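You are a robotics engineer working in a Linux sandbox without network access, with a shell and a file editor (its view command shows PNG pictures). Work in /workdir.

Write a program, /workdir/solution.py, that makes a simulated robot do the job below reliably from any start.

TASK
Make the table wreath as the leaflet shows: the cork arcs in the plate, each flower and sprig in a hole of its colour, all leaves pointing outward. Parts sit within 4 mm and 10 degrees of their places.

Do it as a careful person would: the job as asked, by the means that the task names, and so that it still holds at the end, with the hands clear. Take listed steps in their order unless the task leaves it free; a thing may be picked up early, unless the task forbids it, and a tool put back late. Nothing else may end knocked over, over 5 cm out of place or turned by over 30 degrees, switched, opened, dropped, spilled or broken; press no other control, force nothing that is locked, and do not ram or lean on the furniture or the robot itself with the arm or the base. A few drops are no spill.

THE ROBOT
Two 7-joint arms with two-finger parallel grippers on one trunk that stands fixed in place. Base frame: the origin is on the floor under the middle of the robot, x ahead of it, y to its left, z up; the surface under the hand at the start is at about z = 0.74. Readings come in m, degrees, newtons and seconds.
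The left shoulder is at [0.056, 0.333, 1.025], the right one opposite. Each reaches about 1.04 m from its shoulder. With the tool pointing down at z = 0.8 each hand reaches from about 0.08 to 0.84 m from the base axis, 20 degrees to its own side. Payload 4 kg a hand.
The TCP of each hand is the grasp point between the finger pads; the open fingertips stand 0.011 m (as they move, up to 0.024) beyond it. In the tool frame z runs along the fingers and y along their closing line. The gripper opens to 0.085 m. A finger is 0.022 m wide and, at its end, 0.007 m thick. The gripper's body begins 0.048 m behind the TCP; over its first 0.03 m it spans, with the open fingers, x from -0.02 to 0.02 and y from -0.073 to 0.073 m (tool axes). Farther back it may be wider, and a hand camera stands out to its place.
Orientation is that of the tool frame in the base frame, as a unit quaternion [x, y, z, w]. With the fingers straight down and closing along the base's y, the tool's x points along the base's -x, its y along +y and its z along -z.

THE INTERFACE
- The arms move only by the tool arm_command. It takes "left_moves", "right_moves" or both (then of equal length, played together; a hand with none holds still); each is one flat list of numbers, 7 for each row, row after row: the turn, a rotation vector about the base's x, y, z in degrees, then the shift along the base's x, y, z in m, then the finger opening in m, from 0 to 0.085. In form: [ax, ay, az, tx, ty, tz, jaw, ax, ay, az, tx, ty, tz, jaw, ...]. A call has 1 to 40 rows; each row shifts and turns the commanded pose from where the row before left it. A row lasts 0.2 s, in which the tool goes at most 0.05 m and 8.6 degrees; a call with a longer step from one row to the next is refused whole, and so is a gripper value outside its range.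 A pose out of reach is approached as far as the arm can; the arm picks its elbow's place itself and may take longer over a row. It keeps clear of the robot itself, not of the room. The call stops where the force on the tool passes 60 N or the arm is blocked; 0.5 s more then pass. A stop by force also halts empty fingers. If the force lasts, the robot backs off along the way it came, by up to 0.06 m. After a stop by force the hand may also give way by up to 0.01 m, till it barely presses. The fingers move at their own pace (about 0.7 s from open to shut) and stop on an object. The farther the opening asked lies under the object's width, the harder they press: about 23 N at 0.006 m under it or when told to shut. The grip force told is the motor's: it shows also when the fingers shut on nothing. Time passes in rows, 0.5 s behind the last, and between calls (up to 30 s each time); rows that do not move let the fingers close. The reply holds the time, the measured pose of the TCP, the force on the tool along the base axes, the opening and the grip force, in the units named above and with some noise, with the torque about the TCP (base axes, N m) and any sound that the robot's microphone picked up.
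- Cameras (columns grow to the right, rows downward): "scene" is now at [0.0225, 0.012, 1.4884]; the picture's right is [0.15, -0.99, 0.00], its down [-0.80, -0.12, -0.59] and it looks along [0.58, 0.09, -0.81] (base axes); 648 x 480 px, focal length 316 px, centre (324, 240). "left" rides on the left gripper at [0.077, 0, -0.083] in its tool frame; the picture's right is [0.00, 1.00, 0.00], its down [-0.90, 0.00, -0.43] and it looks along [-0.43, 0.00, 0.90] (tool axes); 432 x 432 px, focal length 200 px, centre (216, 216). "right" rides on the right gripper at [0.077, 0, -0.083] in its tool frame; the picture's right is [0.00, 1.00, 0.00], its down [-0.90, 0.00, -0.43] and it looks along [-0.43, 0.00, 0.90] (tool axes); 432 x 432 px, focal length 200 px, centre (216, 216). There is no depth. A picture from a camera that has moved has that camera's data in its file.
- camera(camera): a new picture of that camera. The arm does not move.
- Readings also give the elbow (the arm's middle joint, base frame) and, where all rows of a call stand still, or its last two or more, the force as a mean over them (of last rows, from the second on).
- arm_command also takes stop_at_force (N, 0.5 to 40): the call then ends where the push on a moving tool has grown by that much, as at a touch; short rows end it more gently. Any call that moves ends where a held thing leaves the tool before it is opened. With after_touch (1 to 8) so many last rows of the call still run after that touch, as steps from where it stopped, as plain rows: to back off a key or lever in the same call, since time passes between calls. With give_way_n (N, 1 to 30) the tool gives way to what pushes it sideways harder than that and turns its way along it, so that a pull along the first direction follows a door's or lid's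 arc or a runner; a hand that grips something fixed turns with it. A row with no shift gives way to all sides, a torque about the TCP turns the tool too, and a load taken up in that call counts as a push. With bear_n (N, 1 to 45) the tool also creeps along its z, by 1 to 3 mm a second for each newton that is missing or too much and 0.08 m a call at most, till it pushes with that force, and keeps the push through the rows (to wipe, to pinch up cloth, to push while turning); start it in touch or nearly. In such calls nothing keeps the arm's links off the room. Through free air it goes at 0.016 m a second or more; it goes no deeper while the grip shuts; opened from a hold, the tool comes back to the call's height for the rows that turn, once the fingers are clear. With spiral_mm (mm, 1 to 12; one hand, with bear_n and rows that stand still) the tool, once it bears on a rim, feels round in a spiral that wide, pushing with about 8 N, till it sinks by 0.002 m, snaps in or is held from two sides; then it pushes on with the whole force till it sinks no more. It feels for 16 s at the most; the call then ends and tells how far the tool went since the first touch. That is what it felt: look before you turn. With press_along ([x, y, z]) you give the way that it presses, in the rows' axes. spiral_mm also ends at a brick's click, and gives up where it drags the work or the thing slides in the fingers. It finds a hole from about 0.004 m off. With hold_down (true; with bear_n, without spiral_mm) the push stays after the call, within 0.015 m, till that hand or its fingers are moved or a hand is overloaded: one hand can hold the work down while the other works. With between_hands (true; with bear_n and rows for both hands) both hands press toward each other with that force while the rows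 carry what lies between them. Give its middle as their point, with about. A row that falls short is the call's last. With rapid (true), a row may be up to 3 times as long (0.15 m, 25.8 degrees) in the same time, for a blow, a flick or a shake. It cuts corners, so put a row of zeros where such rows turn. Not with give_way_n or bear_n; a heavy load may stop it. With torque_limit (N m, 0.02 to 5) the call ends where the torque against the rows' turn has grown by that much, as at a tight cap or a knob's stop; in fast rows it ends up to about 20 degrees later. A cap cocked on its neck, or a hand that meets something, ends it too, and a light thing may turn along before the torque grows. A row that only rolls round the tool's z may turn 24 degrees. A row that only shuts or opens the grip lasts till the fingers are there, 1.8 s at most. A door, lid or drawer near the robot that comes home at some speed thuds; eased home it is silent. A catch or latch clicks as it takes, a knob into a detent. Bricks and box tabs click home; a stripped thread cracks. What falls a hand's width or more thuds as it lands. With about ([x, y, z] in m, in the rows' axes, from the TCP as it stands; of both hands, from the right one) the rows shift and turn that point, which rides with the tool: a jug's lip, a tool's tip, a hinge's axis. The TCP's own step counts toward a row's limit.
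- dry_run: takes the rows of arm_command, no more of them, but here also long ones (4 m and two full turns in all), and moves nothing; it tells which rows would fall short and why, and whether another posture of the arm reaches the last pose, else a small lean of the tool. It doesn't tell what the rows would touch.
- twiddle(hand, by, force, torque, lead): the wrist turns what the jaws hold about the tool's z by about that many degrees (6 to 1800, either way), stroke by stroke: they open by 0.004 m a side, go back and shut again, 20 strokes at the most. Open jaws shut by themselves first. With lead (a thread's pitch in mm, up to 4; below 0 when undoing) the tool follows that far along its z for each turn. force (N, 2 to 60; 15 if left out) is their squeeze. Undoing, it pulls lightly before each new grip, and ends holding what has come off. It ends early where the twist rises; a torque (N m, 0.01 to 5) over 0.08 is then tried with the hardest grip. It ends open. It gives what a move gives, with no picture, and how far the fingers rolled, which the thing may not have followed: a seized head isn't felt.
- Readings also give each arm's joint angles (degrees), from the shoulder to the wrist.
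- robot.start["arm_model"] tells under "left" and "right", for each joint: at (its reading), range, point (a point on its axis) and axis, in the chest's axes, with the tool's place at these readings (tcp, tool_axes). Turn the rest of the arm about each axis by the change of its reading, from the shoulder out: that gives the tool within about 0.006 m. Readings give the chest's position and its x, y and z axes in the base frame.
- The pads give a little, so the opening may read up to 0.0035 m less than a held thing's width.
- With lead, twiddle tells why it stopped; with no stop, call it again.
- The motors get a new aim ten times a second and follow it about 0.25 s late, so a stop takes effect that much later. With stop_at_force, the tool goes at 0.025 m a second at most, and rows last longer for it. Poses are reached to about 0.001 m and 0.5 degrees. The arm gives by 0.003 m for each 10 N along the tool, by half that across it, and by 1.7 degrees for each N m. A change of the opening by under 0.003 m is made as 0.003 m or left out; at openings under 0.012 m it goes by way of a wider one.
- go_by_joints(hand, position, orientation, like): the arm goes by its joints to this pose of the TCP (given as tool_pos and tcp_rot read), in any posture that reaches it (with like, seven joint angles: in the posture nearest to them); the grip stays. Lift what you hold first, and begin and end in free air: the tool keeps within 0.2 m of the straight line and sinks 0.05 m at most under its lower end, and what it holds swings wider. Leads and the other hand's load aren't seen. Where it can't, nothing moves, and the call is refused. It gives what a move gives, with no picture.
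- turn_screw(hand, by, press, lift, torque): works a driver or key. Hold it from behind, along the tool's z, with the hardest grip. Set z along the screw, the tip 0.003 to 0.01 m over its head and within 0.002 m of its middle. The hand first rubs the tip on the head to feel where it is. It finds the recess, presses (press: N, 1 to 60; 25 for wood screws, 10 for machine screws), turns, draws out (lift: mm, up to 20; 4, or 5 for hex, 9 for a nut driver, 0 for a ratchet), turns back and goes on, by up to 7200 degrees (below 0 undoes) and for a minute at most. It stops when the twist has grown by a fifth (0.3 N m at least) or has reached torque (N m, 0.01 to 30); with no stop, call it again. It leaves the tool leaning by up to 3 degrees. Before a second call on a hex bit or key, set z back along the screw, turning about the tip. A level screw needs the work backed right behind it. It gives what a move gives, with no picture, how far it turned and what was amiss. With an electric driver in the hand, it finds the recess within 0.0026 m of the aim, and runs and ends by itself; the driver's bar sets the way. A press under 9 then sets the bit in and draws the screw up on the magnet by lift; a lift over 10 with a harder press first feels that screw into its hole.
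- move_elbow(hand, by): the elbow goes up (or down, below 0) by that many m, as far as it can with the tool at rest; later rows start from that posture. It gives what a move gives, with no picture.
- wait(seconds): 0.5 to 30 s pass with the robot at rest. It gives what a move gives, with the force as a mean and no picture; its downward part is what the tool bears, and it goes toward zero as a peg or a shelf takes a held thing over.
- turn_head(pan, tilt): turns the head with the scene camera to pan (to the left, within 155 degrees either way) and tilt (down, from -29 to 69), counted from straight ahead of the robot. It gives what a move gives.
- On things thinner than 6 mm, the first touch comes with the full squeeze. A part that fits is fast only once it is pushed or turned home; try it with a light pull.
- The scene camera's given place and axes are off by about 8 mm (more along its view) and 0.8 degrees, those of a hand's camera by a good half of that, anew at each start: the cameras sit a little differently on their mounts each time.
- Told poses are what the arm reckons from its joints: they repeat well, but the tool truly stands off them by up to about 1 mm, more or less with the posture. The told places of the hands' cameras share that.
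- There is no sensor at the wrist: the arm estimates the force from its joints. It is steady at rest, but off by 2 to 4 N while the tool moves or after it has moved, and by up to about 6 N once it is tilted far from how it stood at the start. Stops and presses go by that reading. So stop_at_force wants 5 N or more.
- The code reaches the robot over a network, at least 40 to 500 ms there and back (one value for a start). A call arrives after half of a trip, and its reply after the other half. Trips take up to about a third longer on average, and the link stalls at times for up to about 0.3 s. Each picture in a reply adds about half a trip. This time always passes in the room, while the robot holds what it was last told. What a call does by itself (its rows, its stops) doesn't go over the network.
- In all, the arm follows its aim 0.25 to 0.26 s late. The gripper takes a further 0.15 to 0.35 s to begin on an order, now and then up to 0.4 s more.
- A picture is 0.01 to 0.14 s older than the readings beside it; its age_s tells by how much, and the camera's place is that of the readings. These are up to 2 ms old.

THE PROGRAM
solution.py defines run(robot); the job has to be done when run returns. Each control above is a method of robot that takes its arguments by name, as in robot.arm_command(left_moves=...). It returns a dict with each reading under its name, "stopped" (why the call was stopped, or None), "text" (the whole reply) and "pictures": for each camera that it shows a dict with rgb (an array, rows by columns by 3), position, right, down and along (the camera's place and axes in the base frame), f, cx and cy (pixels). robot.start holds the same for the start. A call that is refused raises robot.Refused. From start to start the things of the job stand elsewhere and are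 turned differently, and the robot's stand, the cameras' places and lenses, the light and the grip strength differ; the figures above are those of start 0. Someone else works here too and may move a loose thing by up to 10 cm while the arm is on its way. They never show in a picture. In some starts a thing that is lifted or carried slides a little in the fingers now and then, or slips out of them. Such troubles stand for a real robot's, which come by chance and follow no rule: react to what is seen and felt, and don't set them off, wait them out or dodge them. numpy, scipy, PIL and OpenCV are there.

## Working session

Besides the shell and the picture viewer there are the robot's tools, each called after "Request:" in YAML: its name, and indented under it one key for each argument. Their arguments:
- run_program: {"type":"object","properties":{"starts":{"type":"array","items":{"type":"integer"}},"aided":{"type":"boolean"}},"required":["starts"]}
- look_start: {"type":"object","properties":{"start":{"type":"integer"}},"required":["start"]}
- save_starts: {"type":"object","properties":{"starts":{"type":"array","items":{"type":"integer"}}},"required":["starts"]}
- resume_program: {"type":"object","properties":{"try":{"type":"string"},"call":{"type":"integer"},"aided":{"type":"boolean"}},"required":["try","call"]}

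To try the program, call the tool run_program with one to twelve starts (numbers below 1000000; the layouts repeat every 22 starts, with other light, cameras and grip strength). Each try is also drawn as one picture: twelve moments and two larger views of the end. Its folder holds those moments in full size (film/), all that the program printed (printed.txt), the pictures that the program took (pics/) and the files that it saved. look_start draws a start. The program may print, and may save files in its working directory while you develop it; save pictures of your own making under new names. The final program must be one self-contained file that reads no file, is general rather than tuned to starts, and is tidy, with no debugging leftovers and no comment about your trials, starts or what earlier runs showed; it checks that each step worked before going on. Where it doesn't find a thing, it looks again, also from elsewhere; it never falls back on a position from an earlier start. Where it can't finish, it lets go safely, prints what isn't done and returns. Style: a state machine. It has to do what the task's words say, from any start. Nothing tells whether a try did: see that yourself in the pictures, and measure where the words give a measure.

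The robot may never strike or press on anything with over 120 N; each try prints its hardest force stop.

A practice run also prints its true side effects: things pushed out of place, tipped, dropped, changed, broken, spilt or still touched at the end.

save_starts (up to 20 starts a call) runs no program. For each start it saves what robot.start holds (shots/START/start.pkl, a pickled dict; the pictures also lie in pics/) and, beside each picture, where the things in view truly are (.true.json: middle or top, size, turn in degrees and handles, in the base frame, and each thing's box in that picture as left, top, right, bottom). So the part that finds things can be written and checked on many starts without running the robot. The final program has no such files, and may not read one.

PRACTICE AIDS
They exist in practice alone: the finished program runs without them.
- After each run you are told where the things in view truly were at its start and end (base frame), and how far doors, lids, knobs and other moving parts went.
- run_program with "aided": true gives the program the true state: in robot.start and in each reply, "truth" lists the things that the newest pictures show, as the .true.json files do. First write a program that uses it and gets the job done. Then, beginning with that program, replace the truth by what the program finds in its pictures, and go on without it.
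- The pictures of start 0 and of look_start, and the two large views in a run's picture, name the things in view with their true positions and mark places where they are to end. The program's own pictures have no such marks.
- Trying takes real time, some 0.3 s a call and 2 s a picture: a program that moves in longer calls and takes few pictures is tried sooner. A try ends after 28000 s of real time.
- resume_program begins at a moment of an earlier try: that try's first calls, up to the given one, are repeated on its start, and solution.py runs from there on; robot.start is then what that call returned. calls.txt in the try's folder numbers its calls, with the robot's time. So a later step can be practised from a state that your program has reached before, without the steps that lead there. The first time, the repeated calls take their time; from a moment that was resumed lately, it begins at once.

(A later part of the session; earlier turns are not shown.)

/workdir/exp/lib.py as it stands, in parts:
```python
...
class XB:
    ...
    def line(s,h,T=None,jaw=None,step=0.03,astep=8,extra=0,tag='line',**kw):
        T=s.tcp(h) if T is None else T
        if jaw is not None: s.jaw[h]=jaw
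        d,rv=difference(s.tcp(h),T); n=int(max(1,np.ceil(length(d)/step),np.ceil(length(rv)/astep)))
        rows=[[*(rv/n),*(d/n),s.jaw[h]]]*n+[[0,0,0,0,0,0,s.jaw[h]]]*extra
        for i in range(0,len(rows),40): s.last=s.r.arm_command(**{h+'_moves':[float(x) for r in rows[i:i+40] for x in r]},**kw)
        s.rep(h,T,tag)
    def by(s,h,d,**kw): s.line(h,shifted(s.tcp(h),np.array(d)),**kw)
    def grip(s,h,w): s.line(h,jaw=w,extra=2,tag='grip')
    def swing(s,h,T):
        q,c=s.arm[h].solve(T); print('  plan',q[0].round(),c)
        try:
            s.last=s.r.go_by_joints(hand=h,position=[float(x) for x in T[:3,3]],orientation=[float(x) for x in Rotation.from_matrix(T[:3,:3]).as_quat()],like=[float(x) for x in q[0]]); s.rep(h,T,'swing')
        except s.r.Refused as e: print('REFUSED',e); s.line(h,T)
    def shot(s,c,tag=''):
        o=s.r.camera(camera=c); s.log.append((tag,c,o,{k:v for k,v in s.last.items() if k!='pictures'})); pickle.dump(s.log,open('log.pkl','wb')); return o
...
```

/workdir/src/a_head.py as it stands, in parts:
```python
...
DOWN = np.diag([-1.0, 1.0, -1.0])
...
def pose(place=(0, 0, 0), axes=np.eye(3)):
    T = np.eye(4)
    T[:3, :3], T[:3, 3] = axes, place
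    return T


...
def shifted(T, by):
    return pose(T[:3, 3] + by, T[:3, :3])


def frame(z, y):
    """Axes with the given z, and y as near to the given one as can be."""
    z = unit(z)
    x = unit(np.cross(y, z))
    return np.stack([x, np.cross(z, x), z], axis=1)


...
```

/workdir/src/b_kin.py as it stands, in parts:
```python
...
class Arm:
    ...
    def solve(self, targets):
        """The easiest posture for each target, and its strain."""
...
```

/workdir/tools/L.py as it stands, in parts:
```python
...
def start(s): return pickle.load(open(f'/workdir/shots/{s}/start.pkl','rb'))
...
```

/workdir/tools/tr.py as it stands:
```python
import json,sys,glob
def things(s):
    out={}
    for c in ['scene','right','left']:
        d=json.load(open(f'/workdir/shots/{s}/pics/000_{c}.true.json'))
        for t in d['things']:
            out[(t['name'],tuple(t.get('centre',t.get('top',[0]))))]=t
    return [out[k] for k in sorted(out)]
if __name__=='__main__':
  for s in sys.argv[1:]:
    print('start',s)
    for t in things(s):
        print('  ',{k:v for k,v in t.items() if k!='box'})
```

```bash
cd /workdir; cat src/f_parts.py
```

```text
# ---------------------------------------------------------------- sprigs, roses and buttercups

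def circle_of_balls(count, radius, z, size, phase=0.0):
    return [(*(radius * heading(phase + 360.0 * k / count))[:2], z, size) for k in range(count)]


def stem_balls(collar):
    return ([(0, 0, 1.5, 1.6)] + [(0, 0, z, 2.9) for z in np.arange(3.4, collar, 2.0)]
            + circle_of_balls(8, 4.1, collar + 2, 2.0))


def leaf_balls():
    half = np.array([(3, 0), (3.5, 7), (7, 13.5), (13, 19), (20, 22), (27, 22.5), (35, 21), (42, 18.5), (39, 10.5),
                     (47, 6.5), (55.5, 0)], float)
    outline = np.concatenate([half, half[-2::-1] * (1, -1)])
    sheet = np.zeros((60 * 4, 50 * 4), np.uint8)
    cv2.fillPoly(sheet, [np.round((outline + (0, 25))[:, ::-1] * 4).astype(np.int32)], 1)
    depth = cv2.distanceTransform(sheet, cv2.DIST_L2, 5) / 4
    rim = max(cv2.findContours((depth > 1.1).astype(np.uint8), cv2.RETR_LIST, cv2.CHAIN_APPROX_NONE)[0], key=len)
    inner = [(x, y) for x in range(22, 240, 18) for y in range(10, 200, 18) if depth[x, y] > 3.5]
    places = np.concatenate([rim[::8, 0, ::-1], inner]) / 4 - (0, 25)
    return [(x, y, 22 + 0.137 * (x - 5), 1.3) for x, y in places]


def head_balls(profile):
    return [ball for radius, z, size in profile
            for ball in circle_of_balls(max(1, int(7.5 * radius / size)), radius, z, size, 7.0 * z)]


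class Kind:
    """A kind of part: a green stem with a coloured crown, made up of balls (x, y, z, radius)."""

    def __init__(self, name, hole, colour, green, crown, middle, width):
        self.name, self.hole, self.colour = name, hole, colour
        self.balls = np.array(green + crown) * MM
        self.green = np.arange(len(self.balls)) < len(green)
        self.leafy = self.balls[:, 0].max() > 0.03
        self.middle, self.width, self.height = middle * MM * Z, width * MM, self.balls[:, 2:].sum(1).max()
        self.pinched = {"crown": [self.middle], "stem": [2 * MM * Z, 14 * MM * Z],
                        "leaf": MM * np.array([(15, 0, 23.4), (40, -15, 26.8), (40, 15, 26.8)])}
        self.on_leaf = self.green & (self.balls[:, 3] < 1.4 * MM)
        areas = [(self.green & ~self.on_leaf, 200 if self.leafy else 350), (self.on_leaf, 1700), (~self.green, 400)]
        self.areas = sum(area * group / max(group.sum(), 1) for group, area in areas)


SPRIG = Kind("sprig", "green", "white", stem_balls(18.5) + [(0, 0, z, 3.9) for z in (24.5, 27, 29.5)] + leaf_balls(),
             circle_of_balls(3, 5.2, 42.6, 4.4, 180) + circle_of_balls(3, 5.2, 35.3, 4.4), 39.0, 17.8)
ROSE = Kind("rose", "pink", "pink", stem_balls(19.5),
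            head_balls([(0, 35, 12), (7, 30, 6.5), (12.5, 36, 6.5), (15, 41, 4.3), (7, 43, 4.5)]), 38.0, 39.2)
BUTTERCUP = Kind("buttercup", "yellow", "yellow", stem_balls(19.5),
                 head_balls([(0, 35, 12), (7, 30, 6.5), (11.3, 35.5, 6.5), (10, 41.5, 4.8)]), 36.5, 36.3)
KINDS = (SPRIG, ROSE, BUTTERCUP)


class Part(namedtuple("Part", "kind pose")):
    @property
    def middle(self):
        return apply(self.pose, self.kind.middle)

    @property
    def balls(self):
        return moved_balls(self.pose, self.kind.balls)

    @property
    def centre(self):
        return self.balls[:, :3].mean(0)

    @property
    def tilt(self):
        return angle_between(self.pose[:3, 2], Z)


def solid(mask):
    """The mask without its cracks and small holes."""
    mask = cv2.morphologyEx(mask.astype(np.uint8), cv2.MORPH_CLOSE, np.ones((3, 3), np.uint8))
    _, labels, stats, _ = cv2.connectedComponentsWithStats(1 - mask, connectivity=4)
    return (mask > 0) | (stats[:, cv2.CC_STAT_AREA] < 150)[labels]


def signed_distance(mask):
    mask = mask.astype(np.uint8)
    return cv2.distanceTransform(1 - mask, cv2.DIST_L2, 5) - cv2.distanceTransform(mask, cv2.DIST_L2, 5) + mask - 0.5


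def matted(mask, rgb):
    """The mask with each pixel near its edge given to the side whose colour it is nearer to."""
    mask = mask.astype(np.uint8)
    around = cv2.dilate(mask, cv2.getStructuringElement(cv2.MORPH_ELLIPSE, (7, 7)))
    core = cv2.erode(mask, np.ones((3, 3), np.uint8))
    edge = np.nonzero(around - core)
    sides = [cv2.blur(np.dstack([rgb, np.ones_like(rgb[..., 0])]) * side[..., None], (11, 11))[edge]
             for side in (mask, 1 - around)]
    inside, outside = (length(rgb[edge] - side[:, :3] / np.maximum(side[:, 3:], 1e-4)) for side in sides)
    core[edge] = inside < outside
    return core > 0


class Silhouette:
    """What one view shows of a part near a place, at twice the picture's resolution.

    Each of the lists `strays`, `slopes`, `support` and `outlines` has one entry for the green and one for the crown.
    """

    ZOOM = 2

    def __init__(self, view, kind, near, carrier=np.eye(4)):
        pixel, depth = view.project(apply(carrier, near))
        self.view, self.kind, self.weight = view, kind, min(1.0, 0.16 / depth)
        self.camera = inverse(carrier) @ view.pose
        reach = int(min(200, (0.085 if kind.leafy else 0.065) * view.f / depth))
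        corner = np.round(pixel).astype(int) - reach
        self.f, self.centre = self.ZOOM * view.f, self.ZOOM * (view.centre - corner)
        zoom = self.ZOOM * np.column_stack([np.eye(2), -corner])

        def cut(image, outside):
            return cv2.warpAffine(image, zoom, (2 * self.ZOOM * reach,) * 2, borderValue=outside)

        rgb = cut(view.rgb, 0)
        shown = {colour: solid(cut(view.scores[colour], -9) > 0) for colour in ("green", "pink", "yellow", kind.colour)}
        shown["green"] = matted(shown["green"], rgb)
        cover = (cut(view.blocked, 1) > 0) | shown["green"] | shown["pink"] | shown["yellow"]
        if not kind.leafy:
            light = rgb[..., 0].copy()
            cover |= light < 0.5 * cv2.morphologyEx(light, cv2.MORPH_CLOSE, np.ones((1 + reach // 3,) * 2))
        self.strays, self.slopes, self.support, self.outlines = [], [], [], []
        for own in (shown["green"], shown[kind.colour]):
            stray = signed_distance(cv2.morphologyEx(np.uint8(cover | own), cv2.MORPH_CLOSE, np.ones((5, 5))))
            slope = np.dstack([cv2.Sobel(stray, cv2.CV_32F, *order, ksize=5) / 128 for order in ((1, 0), (0, 1))])
            points = np.argwhere((signed_distance(own) == -0.5) & (stray > -1.5))[::3, ::-1].astype(np.float32)
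            self.strays.append(stray)
            self.slopes.append(slope)
            self.support.append(cv2.GaussianBlur(own - np.float32(stray > 0), (0, 0), 1.5))
            self.outlines.append(points + 0.5 * unit(sample(slope, points)) if len(points) else points)

    def project(self, points):
        local = (points - self.camera[:3, 3]) @ self.camera[:3, :3]
        local[..., 2] = np.maximum(local[..., 2], 0.01)
        return self.centre + self.f * local[..., :2] / local[..., 2:], local

    def at_berries(self, pixels, poses):
        """Whether pixels lie where the berries of sprigs at these poses may hide what is green."""
        middle, local = self.project((poses[..., :3, :3] @ self.kind.middle + poses[..., :3, 3])[..., None, :])
        return self.kind.leafy & (length(pixels - middle) < 11.5 * MM * self.f / local[..., 2])

    def agreement(self, poses, points, chosen):
        """For the chosen balls at these places: 1 on their own colour, -1 on the background, else 0."""
        pixels, green = self.project(points)[0], self.kind.green[chosen]
        values = np.empty(pixels.shape[:-1], np.float32)
        for image, group in zip(self.support, (green, ~green)):
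            values[..., group] = sample(image, pixels[..., group, :])
        return np.where(green & self.at_berries(pixels, poses), np.maximum(values, 0), values)

    def overlap(self, T, points, visible):
        """For green and crown, the areas (mm^2) that the balls cover: in all, of their colour, of the background."""
        pixels, local = self.project(points)
        radii = self.kind.balls[:, 3] * self.f / local[:, 2]
        areas = []
        for image, group in zip(self.support, (self.kind.green, ~self.kind.green)):
            drawn = np.zeros(image.shape, np.uint8)
            for (u, v), radius in zip(np.clip(pixels, -1e3, 3e3)[group & visible], radii[group & visible]):
                cv2.circle(drawn, (int(8 * u), int(8 * v)), int(8 * radius), 1, -1, shift=3)
            if (group & visible & self.kind.on_leaf).sum() > 3:
                gap = np.ones((1 + 2 * int(1.6 * radii[self.kind.on_leaf].max()),) * 2)
                drawn = cv2.morphologyEx(drawn, cv2.MORPH_CLOSE, gap)
            values = image[drawn > 0]
            excused = self.at_berries(np.argwhere(drawn)[:, ::-1], T) & group[0]
            areas.append([len(values), values[values > 0].sum(), -values[(values < 0) & ~excused].sum()])
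        return np.array(areas) * (local[:, 2].mean() / self.f / MM) ** 2

    def misfit(self, T, points, visible):
        """By how far balls and outlines miss each other (m), and the slopes of that for a shift and a turn."""
        pixels, local = self.project(points)
        scale = local[:, 2] / self.f
        radii = self.kind.balls[:, 3] / scale
        balls, misses, normals = [], [], []
        for k, members in enumerate((np.flatnonzero(self.kind.green), np.flatnonzero(~self.kind.green))):
            strays = sample(self.strays[k], pixels[members], -99.0) + radii[members] - 0.7
            out = (strays > 0) & visible[members] & ~(self.at_berries(pixels[members], T) & (k == 0))
            outline = self.outlines[k][~(self.at_berries(self.outlines[k], T) & (k == 0))]
            apart = np.hypot(*(pixels[members].T[:, None] - outline.T[..., None])) - radii[members]
            nearest, gap = members[apart.argmin(1)], apart.min(1)
            near = gap * scale[nearest] < 7 * MM
            balls += [members[out], nearest[near]]
            misses += [strays[out], gap[near]]
            normals += [sample(self.slopes[k], pixels[members])[out], unit(pixels[nearest] - outline)[near]]
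        balls, misses, normals = (np.concatenate(items) for items in (balls, misses, normals))
        deeper = -(normals * local[balls, :2]).sum(1) / local[balls, 2]
        pushes = np.column_stack([normals, deeper]) @ self.camera[:3, :3].T
        sharp = self.kind.green[balls] | self.kind.leafy
        twists = np.cross(points[balls] - apply(T, self.kind.middle), pushes) * sharp[:, None]
        return misses * scale[balls], np.column_stack([pushes, twists]), self.weight * np.where(sharp, 1.0, 0.4)


Fit = namedtuple("Fit", "pose score seen missed green_area")


class Fitter:
    """Finds the pose of a part from silhouettes.

    `bench` hides and bears a part that is not held; `pinched` are the points of a held one that lie between the pads.
    """

    def __init__(self, silhouettes, bench=None, pinched=np.zeros((0, 3))):
        self.silhouettes, self.kind, self.bench, self.pinched = silhouettes, silhouettes[0].kind, bench, pinched

    def visible(self, silhouette, points):
        return ~self.bench.hides(points, silhouette.view.eye) if self.bench else np.ones(points.shape[:-1], bool)

    def likelihood(self, poses, points, radii):
        """A bonus for standing upright, less a penalty for floating or for sinking into the table."""
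        if not self.bench:
            return 0.0
        bottoms = points[..., 2] - radii
        sunk = np.maximum(TABLE - 3 * MM - bottoms.min(-1), 0)
        afloat = np.maximum((bottoms - self.bench.height(points)).min(-1) - 6 * MM, 0)
        upright = poses[..., 2, 2] > np.cos(np.radians(8))
        return (25.0 if self.kind.leafy else 60.0) * upright - 15 * sunk / MM - 5 * afloat / MM

    def glance(self, poses):
        """Rough scores for many poses."""
        kind = self.kind
        chosen = np.arange(0, len(kind.balls), 3 if len(poses) > 500 else 1)
        points = kind.balls[chosen, :3] @ poses[:, :3, :3].transpose(0, 2, 1) + poses[:, None, :3, 3]
        score = 0
        for silhouette in self.silhouettes:
            values = silhouette.agreement(poses, points, chosen) * self.visible(silhouette, points)
            facing = np.abs((unit(silhouette.camera[:3, 3] - poses[:, :3, 3]) * poses[:, :3, 2]).sum(1, keepdims=True))
            shown = np.where(kind.on_leaf[chosen], np.maximum(facing, 0.15), np.sqrt(1.1 - facing ** 2))
            score = score + (values * np.where(kind.green[chosen], shown, 1)) @ kind.areas[chosen]
        return score * len(kind.balls) / len(chosen) / len(self.silhouettes) + self.likelihood(
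            poses, points, kind.balls[chosen, 3])

    def judge(self, T):
        points = apply(T, self.kind.balls[:, :3])
        areas = np.average([s.overlap(T, points, self.visible(s, points)) for s in self.silhouettes], 0,
                           [s.weight ** 2 for s in self.silhouettes])
        total, seen, missed = areas.sum(0)
        score = (areas[:, 1] - areas[:, 2]) @ ((1, 1.5) if self.kind.leafy else (2, 0.5))
        return Fit(T, score + self.likelihood(T, points, self.kind.balls[:, 3]), seen / max(total, 1),
                   missed / max(total, 1), areas[0, 1])

    def refine(self, T):
        """The nearby pose that fits best.  A flower that stands, and so hides its stem, is kept upright."""
        stands = self.bench and not self.kind.leafy and T[2, 2] > 0.9999
        damping = np.diag([0.3] * 3 + [1e4 if stands else 0.3 * 0.02 ** 2] * 3)
        for tolerance in np.maximum(np.geomspace(3 * MM, 0.3 * MM, 15), 0.5 * MM):
            points, pivot = apply(T, self.kind.balls[:, :3]), apply(T, self.kind.middle)
            terms = [s.misfit(T, points, self.visible(s, points)) for s in self.silhouettes]
            misses, slopes, weights = (np.concatenate(items) for items in zip(*terms))
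            weights = weights / (1 + (misses / tolerance) ** 2)
            for point in apply(T, self.pinched):
                misses, weights = np.append(misses, point[1]), np.append(weights, 15.0)
                slopes = np.vstack([slopes, np.append(Y, np.cross(point - pivot, Y))])
            step = -np.linalg.solve(slopes.T * weights @ slopes + damping, slopes.T @ (weights * misses))
            spin = Rotation.from_rotvec(step[3:]).as_matrix()
            T = pose(pivot + step[:3] + spin @ (T[:3, 3] - pivot), spin @ T[:3, :3])
        return T

    def best(self, guesses, tries=4):
        """Refines the most likely of the guesses that differ from each other, and keeps the best."""
        guesses = np.asarray(guesses)
        score = self.glance(guesses)
        marks = guesses @ np.array([[0, 0, 0, 1], [0.05 * self.kind.leafy, 0, 0.03, 1]]).T
        refined = []
        while len(refined) < tries and np.isfinite(score.max()):
            k = score.argmax()
            refined.append(self.refine(guesses[k]))
            score[np.abs(marks - marks[k]).max((1, 2)) < 0.016] = -np.inf
        return max(map(self.judge, refined), key=lambda fit: fit.score)


def all_turns(kind):
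    """Orientations that leave none that the kind of part can have far away."""
    k = np.arange(160) + 0.5
    ups = heading(137.508 * k) * np.sqrt(1 - (1 - k / 80) ** 2)[:, None] + np.outer(1 - k / 80, Z)
    spins = [turn(Z, angle) for angle in range(0, 360, 18 if kind.leafy else 360)]
    return np.array([frame(up, np.cross(up, (0.6, 0.7, 0.1))) @ spin for up in [Z, *ups] for spin in spins])


TURNS = {kind: all_turns(kind) for kind in KINDS}


def poses_about(kind, middle, turns):
    poses = np.tile(np.eye(4), (len(turns), 1, 1))
    poses[:, :3, :3], poses[:, :3, 3] = turns, middle - turns @ kind.middle
    return poses


def crown_evidence(view, kind):
    """A picture that is near 1 in the middle of patches of the crown's colour and size."""
    blur = 0.3 * kind.width * view.f / (view.eye[2] - TABLE)
    mask, green = (np.float32(view.scores[colour] > 0) for colour in (kind.colour, "green"))
    evidence = cv2.GaussianBlur(mask, (0, 0), blur)
    if not kind.leafy:
        return np.clip(1.3 * evidence, 0, 1)
    berries = np.clip(2.5 * (evidence - 1.2 * cv2.GaussianBlur(mask, (0, 0), 3.5 * blur)), 0, 1)
    return np.maximum(berries * np.clip(30 * cv2.GaussianBlur(green, (0, 0), 3 * blur), 0, 1), 0.25 * green)


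def find_crowns(views, kind, xs, ys, least=0.45):
    """The places over that stretch of the table where the views agree on a crown, the surest first."""
    images = [crown_evidence(view, kind) for view in views]
    grids = np.array([level_grid(xs, ys, z) for z in TABLE + np.arange(0.008, 0.066, 0.005)])
    means, counts = np.array([mosaic(views, images, grid) for grid in grids]).transpose(1, 0, 2, 3)
    score = means * np.minimum(counts, 1) * np.where(counts < 2, 0.6, 1)
    crowns = []
    while score.max() > least and len(crowns) < 30:
        peak = grids.reshape(-1, 3)[score.argmax()]
        around = length((grids[0] - peak)[..., :2])
        weights = np.maximum(score - 0.85 * score.max(), 0) * (around < 0.5 * kind.width)
        crowns.append((grids * weights[..., None]).sum((0, 1, 2)) / weights.sum())
        score[:, around < 0.85 * kind.width] = 0
    return crowns


def silhouettes_of(views, kind, crown):
    """Silhouettes from the views that show a crown at that place best."""
    margin = 0.015 * np.array([X, -X, Y, -Y])
    views = [view for view in views if view.sees(crown + margin).sum() >= 2]
    views.sort(key=lambda view: length(view.eye - crown) / view.sees(crown + 3 * margin).mean().clip(0.3))
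    return [Silhouette(view, kind, crown) for view in views[:4]]


def levelled(kind, T):
    """A flower's pose, spun about its stem so that its y axis is level."""
    return T if kind.leafy else pose(T[:3, 3], frame(T[:3, 2], np.cross(Z, T[:3, 2]) + 1e-6 * Y))


def find_parts(views, kind, bench, xs, ys):
    """All parts of a kind that the views show over that stretch of the table, the surest first."""
    known = [part for part in bench.loose_parts
             if part.kind is kind and xs[0] < part.middle[0] < xs[-1] and ys[0] < part.middle[1] < ys[-1]]
    crowns = find_crowns(views, kind, xs, ys)
    crowns += [part.middle for part in known if all(length(part.middle - crown) > 6 * MM for crown in crowns)]
    fits = []
    for crown in crowns:
        silhouettes = silhouettes_of(views, kind, crown)
        if silhouettes and not bench.is_planted(kind, crown):
            fits.append(Fitter(silhouettes, bench).best(poses_about(kind, crown, TURNS[kind])))
            print("  fit", kind.name, crown.round(3), np.round(fits[-1][1:], 2), round(Part(kind, fits[-1].pose).tilt))  # DEV
    parts = []
    for fit in sorted(fits, key=lambda fit: fit.missed - fit.seen):
        part = Part(kind, levelled(kind, fit.pose))
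        twin = any(length(part.middle - other.middle) < 0.7 * kind.width or length(part.centre - other.centre) < 0.012
                   for other in parts)
        if fit.seen > 0.3 and fit.missed < 0.8 * fit.seen and not twin and not bench.is_planted(kind, part.middle):
            parts.append(part)
    return parts


def slipped_poses(kind, T, grip):
    """Poses, in the tool frame, that a part at T may have after sliding about the point `grip`."""
    spins = [pose(axes=turn(Z, angle)) for angle in ((-40, -20, 0, 20, 40) if kind.leafy else (0,))]
    return [pose(grip + dx * X + dz * Z, turn(Y, swing)) @ pose(-grip) @ T @ spin for spin in spins
            for swing in (0, -12, 12, -25, 25, -45, 45, -70, 70) for dx in (0, -0.006, 0.006) for dz in (0, 0.006)]


def picture_shift(before, after, points):
    """How far (m) a held thing at these points of the later view has moved between two views of its hand."""
    pixels, depths = after.project(points)
    mask = np.zeros_like(after.blocked)
    cv2.fillConvexPoly(mask, cv2.convexHull(pixels.astype(np.int32)), 1)
    coloured = np.logical_or.reduce([before.scores[colour] > 0 for colour in ("green", "white", "pink", "yellow")])
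    rows, columns = np.nonzero((mask > 0) & (before.blocked == 0) & coloured)
    if len(rows) < 60:
        return np.inf
    old, new = (np.log(view.rgb + 15) for view in (before, after))
    old, new = (image - cv2.GaussianBlur(image, (0, 0), 5) for image in (old, new))
    shifts = np.array(list(itertools.product(range(-9, 10), repeat=2)))
    patch = unit(old[rows, columns].ravel())
    match = np.array([patch @ unit(new[(rows + down) % len(new), (columns + right) % new.shape[1]].ravel())
                      for down, right in shifts])
    print("  shift", shifts[match.argmax()], match.max().round(2), match[len(match) // 2].round(2))  # DEV
    return length(shifts[match.argmax()]) * depths.mean() / after.f if match.max() > 0.4 else np.inf
```

```bash
cd /workdir; cat > exp/e6.py <<'E'
def run(robot):
    b=XB(robot); h='left'
    T=[t for t in robot.start['truth'] if 'paper' in t['name']]
    print([(t['name'],t['centre'],t['tilt'],t['yaw'],t['size']) for t in T])
    plans={'rose':[[47,44,41,38,35],[46,43,40,37],[45,42,39,38,37,36],[39]],'butt':[[44,41,38,35,32],[43,40,37,34],[42,39,36,35,34],[36]]}
    for t in T:
        if t['tilt']>10 or t['centre'][2]>0.78 or t['centre'][1]<0: continue
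        k='rose' if 'rose' in t['name'] else 'butt'
        if not plans[k]: continue
        seq=plans[k].pop(0); x,y=t['centre'][:2]; z=0.7917 if k=='rose' else 0.7905
        P=pose((x,y,z),DOWN)
        q,c=b.arm[h].solve(P)
        if not np.isfinite(c).all(): plans[k].insert(0,seq); continue
        b.rep=lambda *a:None
        b.swing(h,shifted(P,0.09*Z)); b.line(h,shifted(P,0.03*Z),jaw=0.053,extra=3); b.line(h,P,step=0.008)
        out=[]
        def note(w): o=b.last; out.append('%s:%.1f/%.1f%s'%(w,o[h+'_opening']*1e3,o[h+'_grasp_force'],' '+o['heard'] if o.get('heard') else ''))
        for w in seq: b.grip(h,w/1000); note(w)
        b.by(h,(0,0,0.03)); note('up'); b.by(h,(0,0,-0.029),step=0.008); note('down')
        print(k,t['yaw'],' '.join(out))
        b.grip(h,0.055); b.by(h,(0,0,0.09))
E
cat src/a_head.py src/b_kin.py exp/lib.py exp/e6.py | sed 's/print(.  plan.*//' > solution.py; python3 -m py_compile solution.py; python3 - <<'E'
import json
for t in json.load(open('/workdir/shots/5/pics/000_scene.true.json')) if 0 else []: print(t)
E
python3 tools/tr.py 5 2>/dev/null | head -20
```

```text
start 5
   {'name': 'cork arc', 'centre': [0.228, 0.133, 0.752], 'size': [0.16, 0.062, 0.024], 'yaw': 91.0, 'tilt': 0, 'foot_top_z': [0.74, 0.764]}
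   {'name': 'cork arc', 'centre': [0.321, -0.074, 0.752], 'size': [0.16, 0.062, 0.024], 'yaw': -169.0, 'tilt': 0, 'foot_top_z': [0.74, 0.764]}
   {'name': 'cork arc', 'centre': [0.525, 0.309, 0.752], 'size': [0.16, 0.062, 0.024], 'yaw': -1.0, 'tilt': 0, 'foot_top_z': [0.74, 0.764]}
   {'name': 'cork arc', 'centre': [0.546, -0.061, 0.752], 'size': [0.16, 0.062, 0.024], 'yaw': 177.0, 'tilt': 0, 'foot_top_z': [0.74, 0.764]}
   {'name': 'leaf sprig', 'centre': [0.238, -0.274, 0.761], 'size': [0.065, 0.045, 0.047], 'yaw': 91.0, 'tilt': 78, 'foot_top_z': [0.72, 0.803]}
   {'name': 'leaf sprig', 'centre': [0.272, -0.15, 0.762], 'size': [0.065, 0.045, 0.047], 'yaw': 14.0, 'tilt': 90, 'foot_top_z': [0.725, 0.799]}
   {'name': 'leaf sprig', 'centre': [0.382, -0.295, 0.761], 'size': [0.065, 0.045, 0.047], 'yaw': 74.0, 'tilt': 78, 'foot_top_z': [0.72, 0.803]}
   {'name': 'paper buttercup', 'centre': [0.253, 0.578, 0.765], 'size': [0.037, 0.037, 0.05], 'yaw': 164.0, 'tilt': 0, 'foot_top_z': [0.74, 0.79]}
   {'name': 'paper buttercup', 'centre': [0.383, 0.506, 0.771], 'size': [0.037, 0.037, 0.05], 'yaw': 114.0, 'tilt': 0, 'foot_top_z': [0.746, 0.796]}
   {'name': 'paper buttercup', 'centre': [0.441, 0.581, 0.765], 'size': [0.037, 0.037, 0.05], 'yaw': 88.0, 'tilt': 0, 'foot_top_z': [0.74, 0.79]}
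   {'name': 'paper buttercup', 'centre': [0.601, 0.448, 0.765], 'size': [0.037, 0.037, 0.05], 'yaw': -157.0, 'tilt': 0, 'foot_top_z': [0.74, 0.79]}
   {'name': 'paper rose', 'centre': [0.247, 0.504, 0.765], 'size': [0.04, 0.04, 0.05], 'yaw': -177.0, 'tilt': 0, 'foot_top_z': [0.74, 0.79]}
   {'name': 'paper rose', 'centre': [0.297, 0.353, 0.765], 'size': [0.04, 0.04, 0.05], 'yaw': -160.0, 'tilt': 0, 'foot_top_z': [0.74, 0.79]}
   {'name': 'paper rose', 'centre': [0.39, 0.334, 0.765], 'size': [0.04, 0.04, 0.05], 'yaw': 29.0, 'tilt': 0, 'foot_top_z': [0.74, 0.79]}
   {'name': 'paper rose', 'centre': [0.596, 0.556, 0.765], 'size': [0.04, 0.04, 0.05], 'yaw': 1.0, 'tilt': 0, 'foot_top_z': [0.74, 0.79]}
   {'name': 'wreath plate', 'centre': [0.416, 0.132, 0.748], 'size': [0.25, 0.25, 0.016], 'yaw': -90.0, 'tilt': 0, 'foot_top_z': [0.74, 0.756]}
```

```bash
cd /workdir; sed -i "s/t\['centre'\]\[2\]>0.78/t['centre'][2]>0.785/; s/z=0.7917 if k=='rose' else 0.7905/z=(0.7917 if k=='rose' else 0.7905)+t['centre'][2]-0.765/" exp/e6.py; cat src/a_head.py src/b_kin.py exp/lib.py exp/e6.py | sed 's/; print(.  plan.*//' | sed "s/^    print(\[(t\['name.*//" > solution.py; python3 -m py_compile solution.py && echo ok
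```

```text
ok
```

Request:
run_program:
  starts: [5]
  aided: true

```text
start 5: the program ran to its end; ended at 154 s after 79 calls; force stops 0; side effects: wr bud on the floor; picture: runs/015_start5/film.png
truly, at the start (base frame, m): wreath plate middle [0.416, 0.132, 0.748], turned -90.0 degrees; cork arc middle [0.228, 0.133, 0.752], turned 91.0 degrees; cork arc middle [0.525, 0.309, 0.752], turned -1.0 degrees; cork arc middle [0.321, -0.074, 0.752], turned -169.0 degrees; cork arc middle [0.546, -0.061, 0.752], turned 177.0 degrees; paper rose middle [0.247, 0.504, 0.765], turned -177.0 degrees; paper buttercup middle [0.383, 0.506, 0.771], turned 114.0 degrees; paper buttercup middle [0.601, 0.448, 0.765], turned -157.0 degrees; paper rose middle [0.39, 0.334, 0.765], turned 29.0 degrees; paper buttercup middle [0.253, 0.578, 0.765], turned 164.0 degrees; paper rose middle [0.297, 0.353, 0.765], turned -160.0 degrees; paper rose middle [0.596, 0.556, 0.765], turned 1.0 degrees; paper buttercup middle [0.441, 0.581, 0.765], turned 88.0 degrees; leaf sprig middle [0.272, -0.15, 0.762], turned 14.0 degrees; leaf sprig middle [0.382, -0.295, 0.761], turned 74.0 degrees; leaf sprig middle [0.238, -0.274, 0.761], turned 91.0 degrees
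truly, at the end (base frame, m): wreath plate middle [0.416, 0.132, 0.748], turned -90.0 degrees; cork arc middle [0.228, 0.133, 0.752], turned 91.0 degrees; cork arc middle [0.525, 0.309, 0.752], turned -1.0 degrees; cork arc middle [0.321, -0.074, 0.752], turned -169.0 degrees; cork arc middle [0.546, -0.061, 0.752], turned 177.0 degrees; paper rose middle [0.263, 0.573, 0.765], turned 141.0 degrees; paper buttercup middle [0.383, 0.506, 0.771], turned 113.0 degrees; paper buttercup middle [0.667, 0.453, 0.765], turned 69.0 degrees; paper rose middle [0.39, 0.333, 0.765], turned 29.0 degrees; paper rose middle [0.297, 0.353, 0.765], turned -160.0 degrees; paper rose middle [0.574, 0.621, 0.765], turned 37.0 degrees; paper buttercup middle [0.442, 0.581, 0.765], turned 87.0 degrees; leaf sprig middle [0.272, -0.15, 0.762], turned 14.0 degrees; leaf sprig middle [0.382, -0.295, 0.761], turned 74.0 degrees; leaf sprig middle [0.238, -0.274, 0.761], turned 91.0 degrees; leaf sprig middle [0.67, -0.28, 0.761], turned 67.0 degrees
rose -177.0 47:47.3/0.0 44:44.5/0.1 41:41.1/0.1 38:39.5/3.7 35:39.3/15.6 up:39.3/15.3 down:39.3/15.1
butt 114.0 44:43.9/0.1 41:41.1/0.0 38:38.0/0.1 35:36.4/3.0 32:35.9/15.5 up:35.9/15.0 down:35.9/15.4
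butt -157.0 43:42.9/0.0 40:40.0/0.1 37:36.9/0.0 34:34.1/0.1 up:34.1/0.0 down:34.1/0.1
rose 29.0 46:46.0/0.1 43:42.9/0.1 40:40.0/0.4 37:39.5/7.2 up:39.5/7.1 down:39.5/7.0
butt 164.0 42:43.9/0.1 39:40.8/0.0 36:37.2/0.1 35:37.2/0.0 34:35.9/0.1 up:34.3/0.0 down:34.3/0.0
rose 1.0 45:45.2/0.1 42:42.4/0.1 39:40.0/1.6 38:39.5/5.2 37:39.5/9.9 36:39.5/11.1 up:39.5/11.2 down:39.5/11.0
butt 88.0 36:36.9/0.1 up:36.9/0.3 down:36.9/0.4
```

```bash
cd /workdir; cat > exp/e7.py <<'E'
def run(robot):
    b=XB(robot); b.rep=lambda *a:None
    out=[]
    def note(w,h): o=b.last; out.append('%s:%.1f/%.1f%s'%(w,o[h+'_opening']*1e3,o[h+'_grasp_force'],' '+o['heard'] if o.get('heard') else ''))
    b.swing('right',pose((0.45,-0.1,0.93),frame(Y,X))); b.grip('right',0.03)
    for x,y,z,w in ((0.39,0.334,0.7917,36),(0.441,0.581,0.7905,32)):
        h='left'; P=pose((x,y,z),DOWN)
        b.swing(h,shifted(P,0.09*Z)); b.line(h,shifted(P,0.03*Z),jaw=0.053,extra=3); b.line(h,P,step=0.008); b.grip(h,w/1000); note(w,h)
        b.by(h,(0,0,0.1)); b.line(h,pose((0.45,0.1,0.93+0.0517+0.004),DOWN)); note('up',h)
        b.line('right',pose((0.45,0.1-0.018,0.93),frame(Y,X)),step=0.02); b.shot('right')
        b.grip('right',0); note('stem','right'); b.grip(h,0.055); note('alone','right'); b.grip(h,w/1000); note('back',h)
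        b.grip('right',0.03); b.by('right',(0,-0.15,0)); note('free',h)
        for k in range(1,12):
            b.grip(h,(w-k)/1000); note(w-k,h)
            if b.last.get('heard'): break
        print(' '.join(out)); out.clear()
        b.line(h,shifted(P,0.1*Z)); b.line(h,P,step=0.015); b.grip(h,0.055); b.by(h,(0,0,0.1))
E
cat src/a_head.py src/b_kin.py exp/lib.py exp/e7.py | sed 's/; print(.  plan.*//' > solution.py; python3 -m py_compile solution.py && echo ok
```

```text
ok
```

Request:
run_program:
  starts: [5]

```text
start 5: the program ran to its end; ended at 128 s after 58 calls; force stops 0; side effects: none; picture: runs/016_start5/film.png
truly, at the start (base frame, m): wreath plate middle [0.416, 0.132, 0.748], turned -90.0 degrees; cork arc middle [0.228, 0.133, 0.752], turned 91.0 degrees; cork arc middle [0.525, 0.309, 0.752], turned -1.0 degrees; cork arc middle [0.321, -0.074, 0.752], turned -169.0 degrees; cork arc middle [0.546, -0.061, 0.752], turned 177.0 degrees; paper rose middle [0.247, 0.504, 0.765], turned -177.0 degrees; paper buttercup middle [0.383, 0.506, 0.771], turned 114.0 degrees; paper buttercup middle [0.601, 0.448, 0.765], turned -157.0 degrees; paper rose middle [0.39, 0.334, 0.765], turned 29.0 degrees; paper buttercup middle [0.253, 0.578, 0.765], turned 164.0 degrees; paper rose middle [0.297, 0.353, 0.765], turned -160.0 degrees; paper rose middle [0.596, 0.556, 0.765], turned 1.0 degrees; paper buttercup middle [0.441, 0.581, 0.765], turned 88.0 degrees; leaf sprig middle [0.272, -0.15, 0.762], turned 14.0 degrees; leaf sprig middle [0.382, -0.295, 0.761], turned 74.0 degrees; leaf sprig middle [0.238, -0.274, 0.761], turned 91.0 degrees
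truly, at the end (base frame, m): wreath plate middle [0.416, 0.132, 0.748], turned -90.0 degrees; cork arc middle [0.228, 0.133, 0.752], turned 91.0 degrees; cork arc middle [0.525, 0.309, 0.752], turned -1.0 degrees; cork arc middle [0.321, -0.074, 0.752], turned -169.0 degrees; cork arc middle [0.546, -0.061, 0.752], turned 177.0 degrees; paper rose middle [0.247, 0.504, 0.765], turned -177.0 degrees; paper buttercup middle [0.383, 0.506, 0.771], turned 114.0 degrees; paper buttercup middle [0.601, 0.448, 0.765], turned -157.0 degrees; paper rose middle [0.424, 0.384, 0.766], turned -72.0 degrees; paper buttercup middle [0.253, 0.578, 0.765], turned 164.0 degrees; paper rose middle [0.297, 0.353, 0.765], turned -160.0 degrees; paper rose middle [0.596, 0.556, 0.765], turned 1.0 degrees; paper buttercup middle [0.442, 0.581, 0.765], turned 87.0 degrees; leaf sprig middle [0.272, -0.15, 0.762], turned 14.0 degrees; leaf sprig middle [0.382, -0.295, 0.761], turned 74.0 degrees; leaf sprig middle [0.238, -0.274, 0.761], turned 91.0 degrees
36:39.5/10.6 up:39.5/10.7 stem:6.0/36.6 alone:6.0/35.5 back:40.0/11.5 free:39.5/10.1 35:39.3/14.9 34:39.3/18.7 33:39.3/22.2 32:39.3/22.0 31:38.7/30.0 30:38.0/34.6 29:37.7/34.0 28:37.7/34.3 27:37.7/33.6 26:37.7/34.0 25:37.7/33.6
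32:36.4/14.4 up:36.4/14.2 stem:6.0/36.1 alone:6.0/36.6 back:36.9/18.9 free:35.9/16.5 31:35.9/19.3 30:35.9/22.6 29:35.9/22.5 28:35.9/30.0 27:34.8/34.6 26:34.8/34.3 25:34.8/34.8 24:34.8/34.4 23:34.8/34.5 22:34.8/34.0 21:34.8/34.9
```

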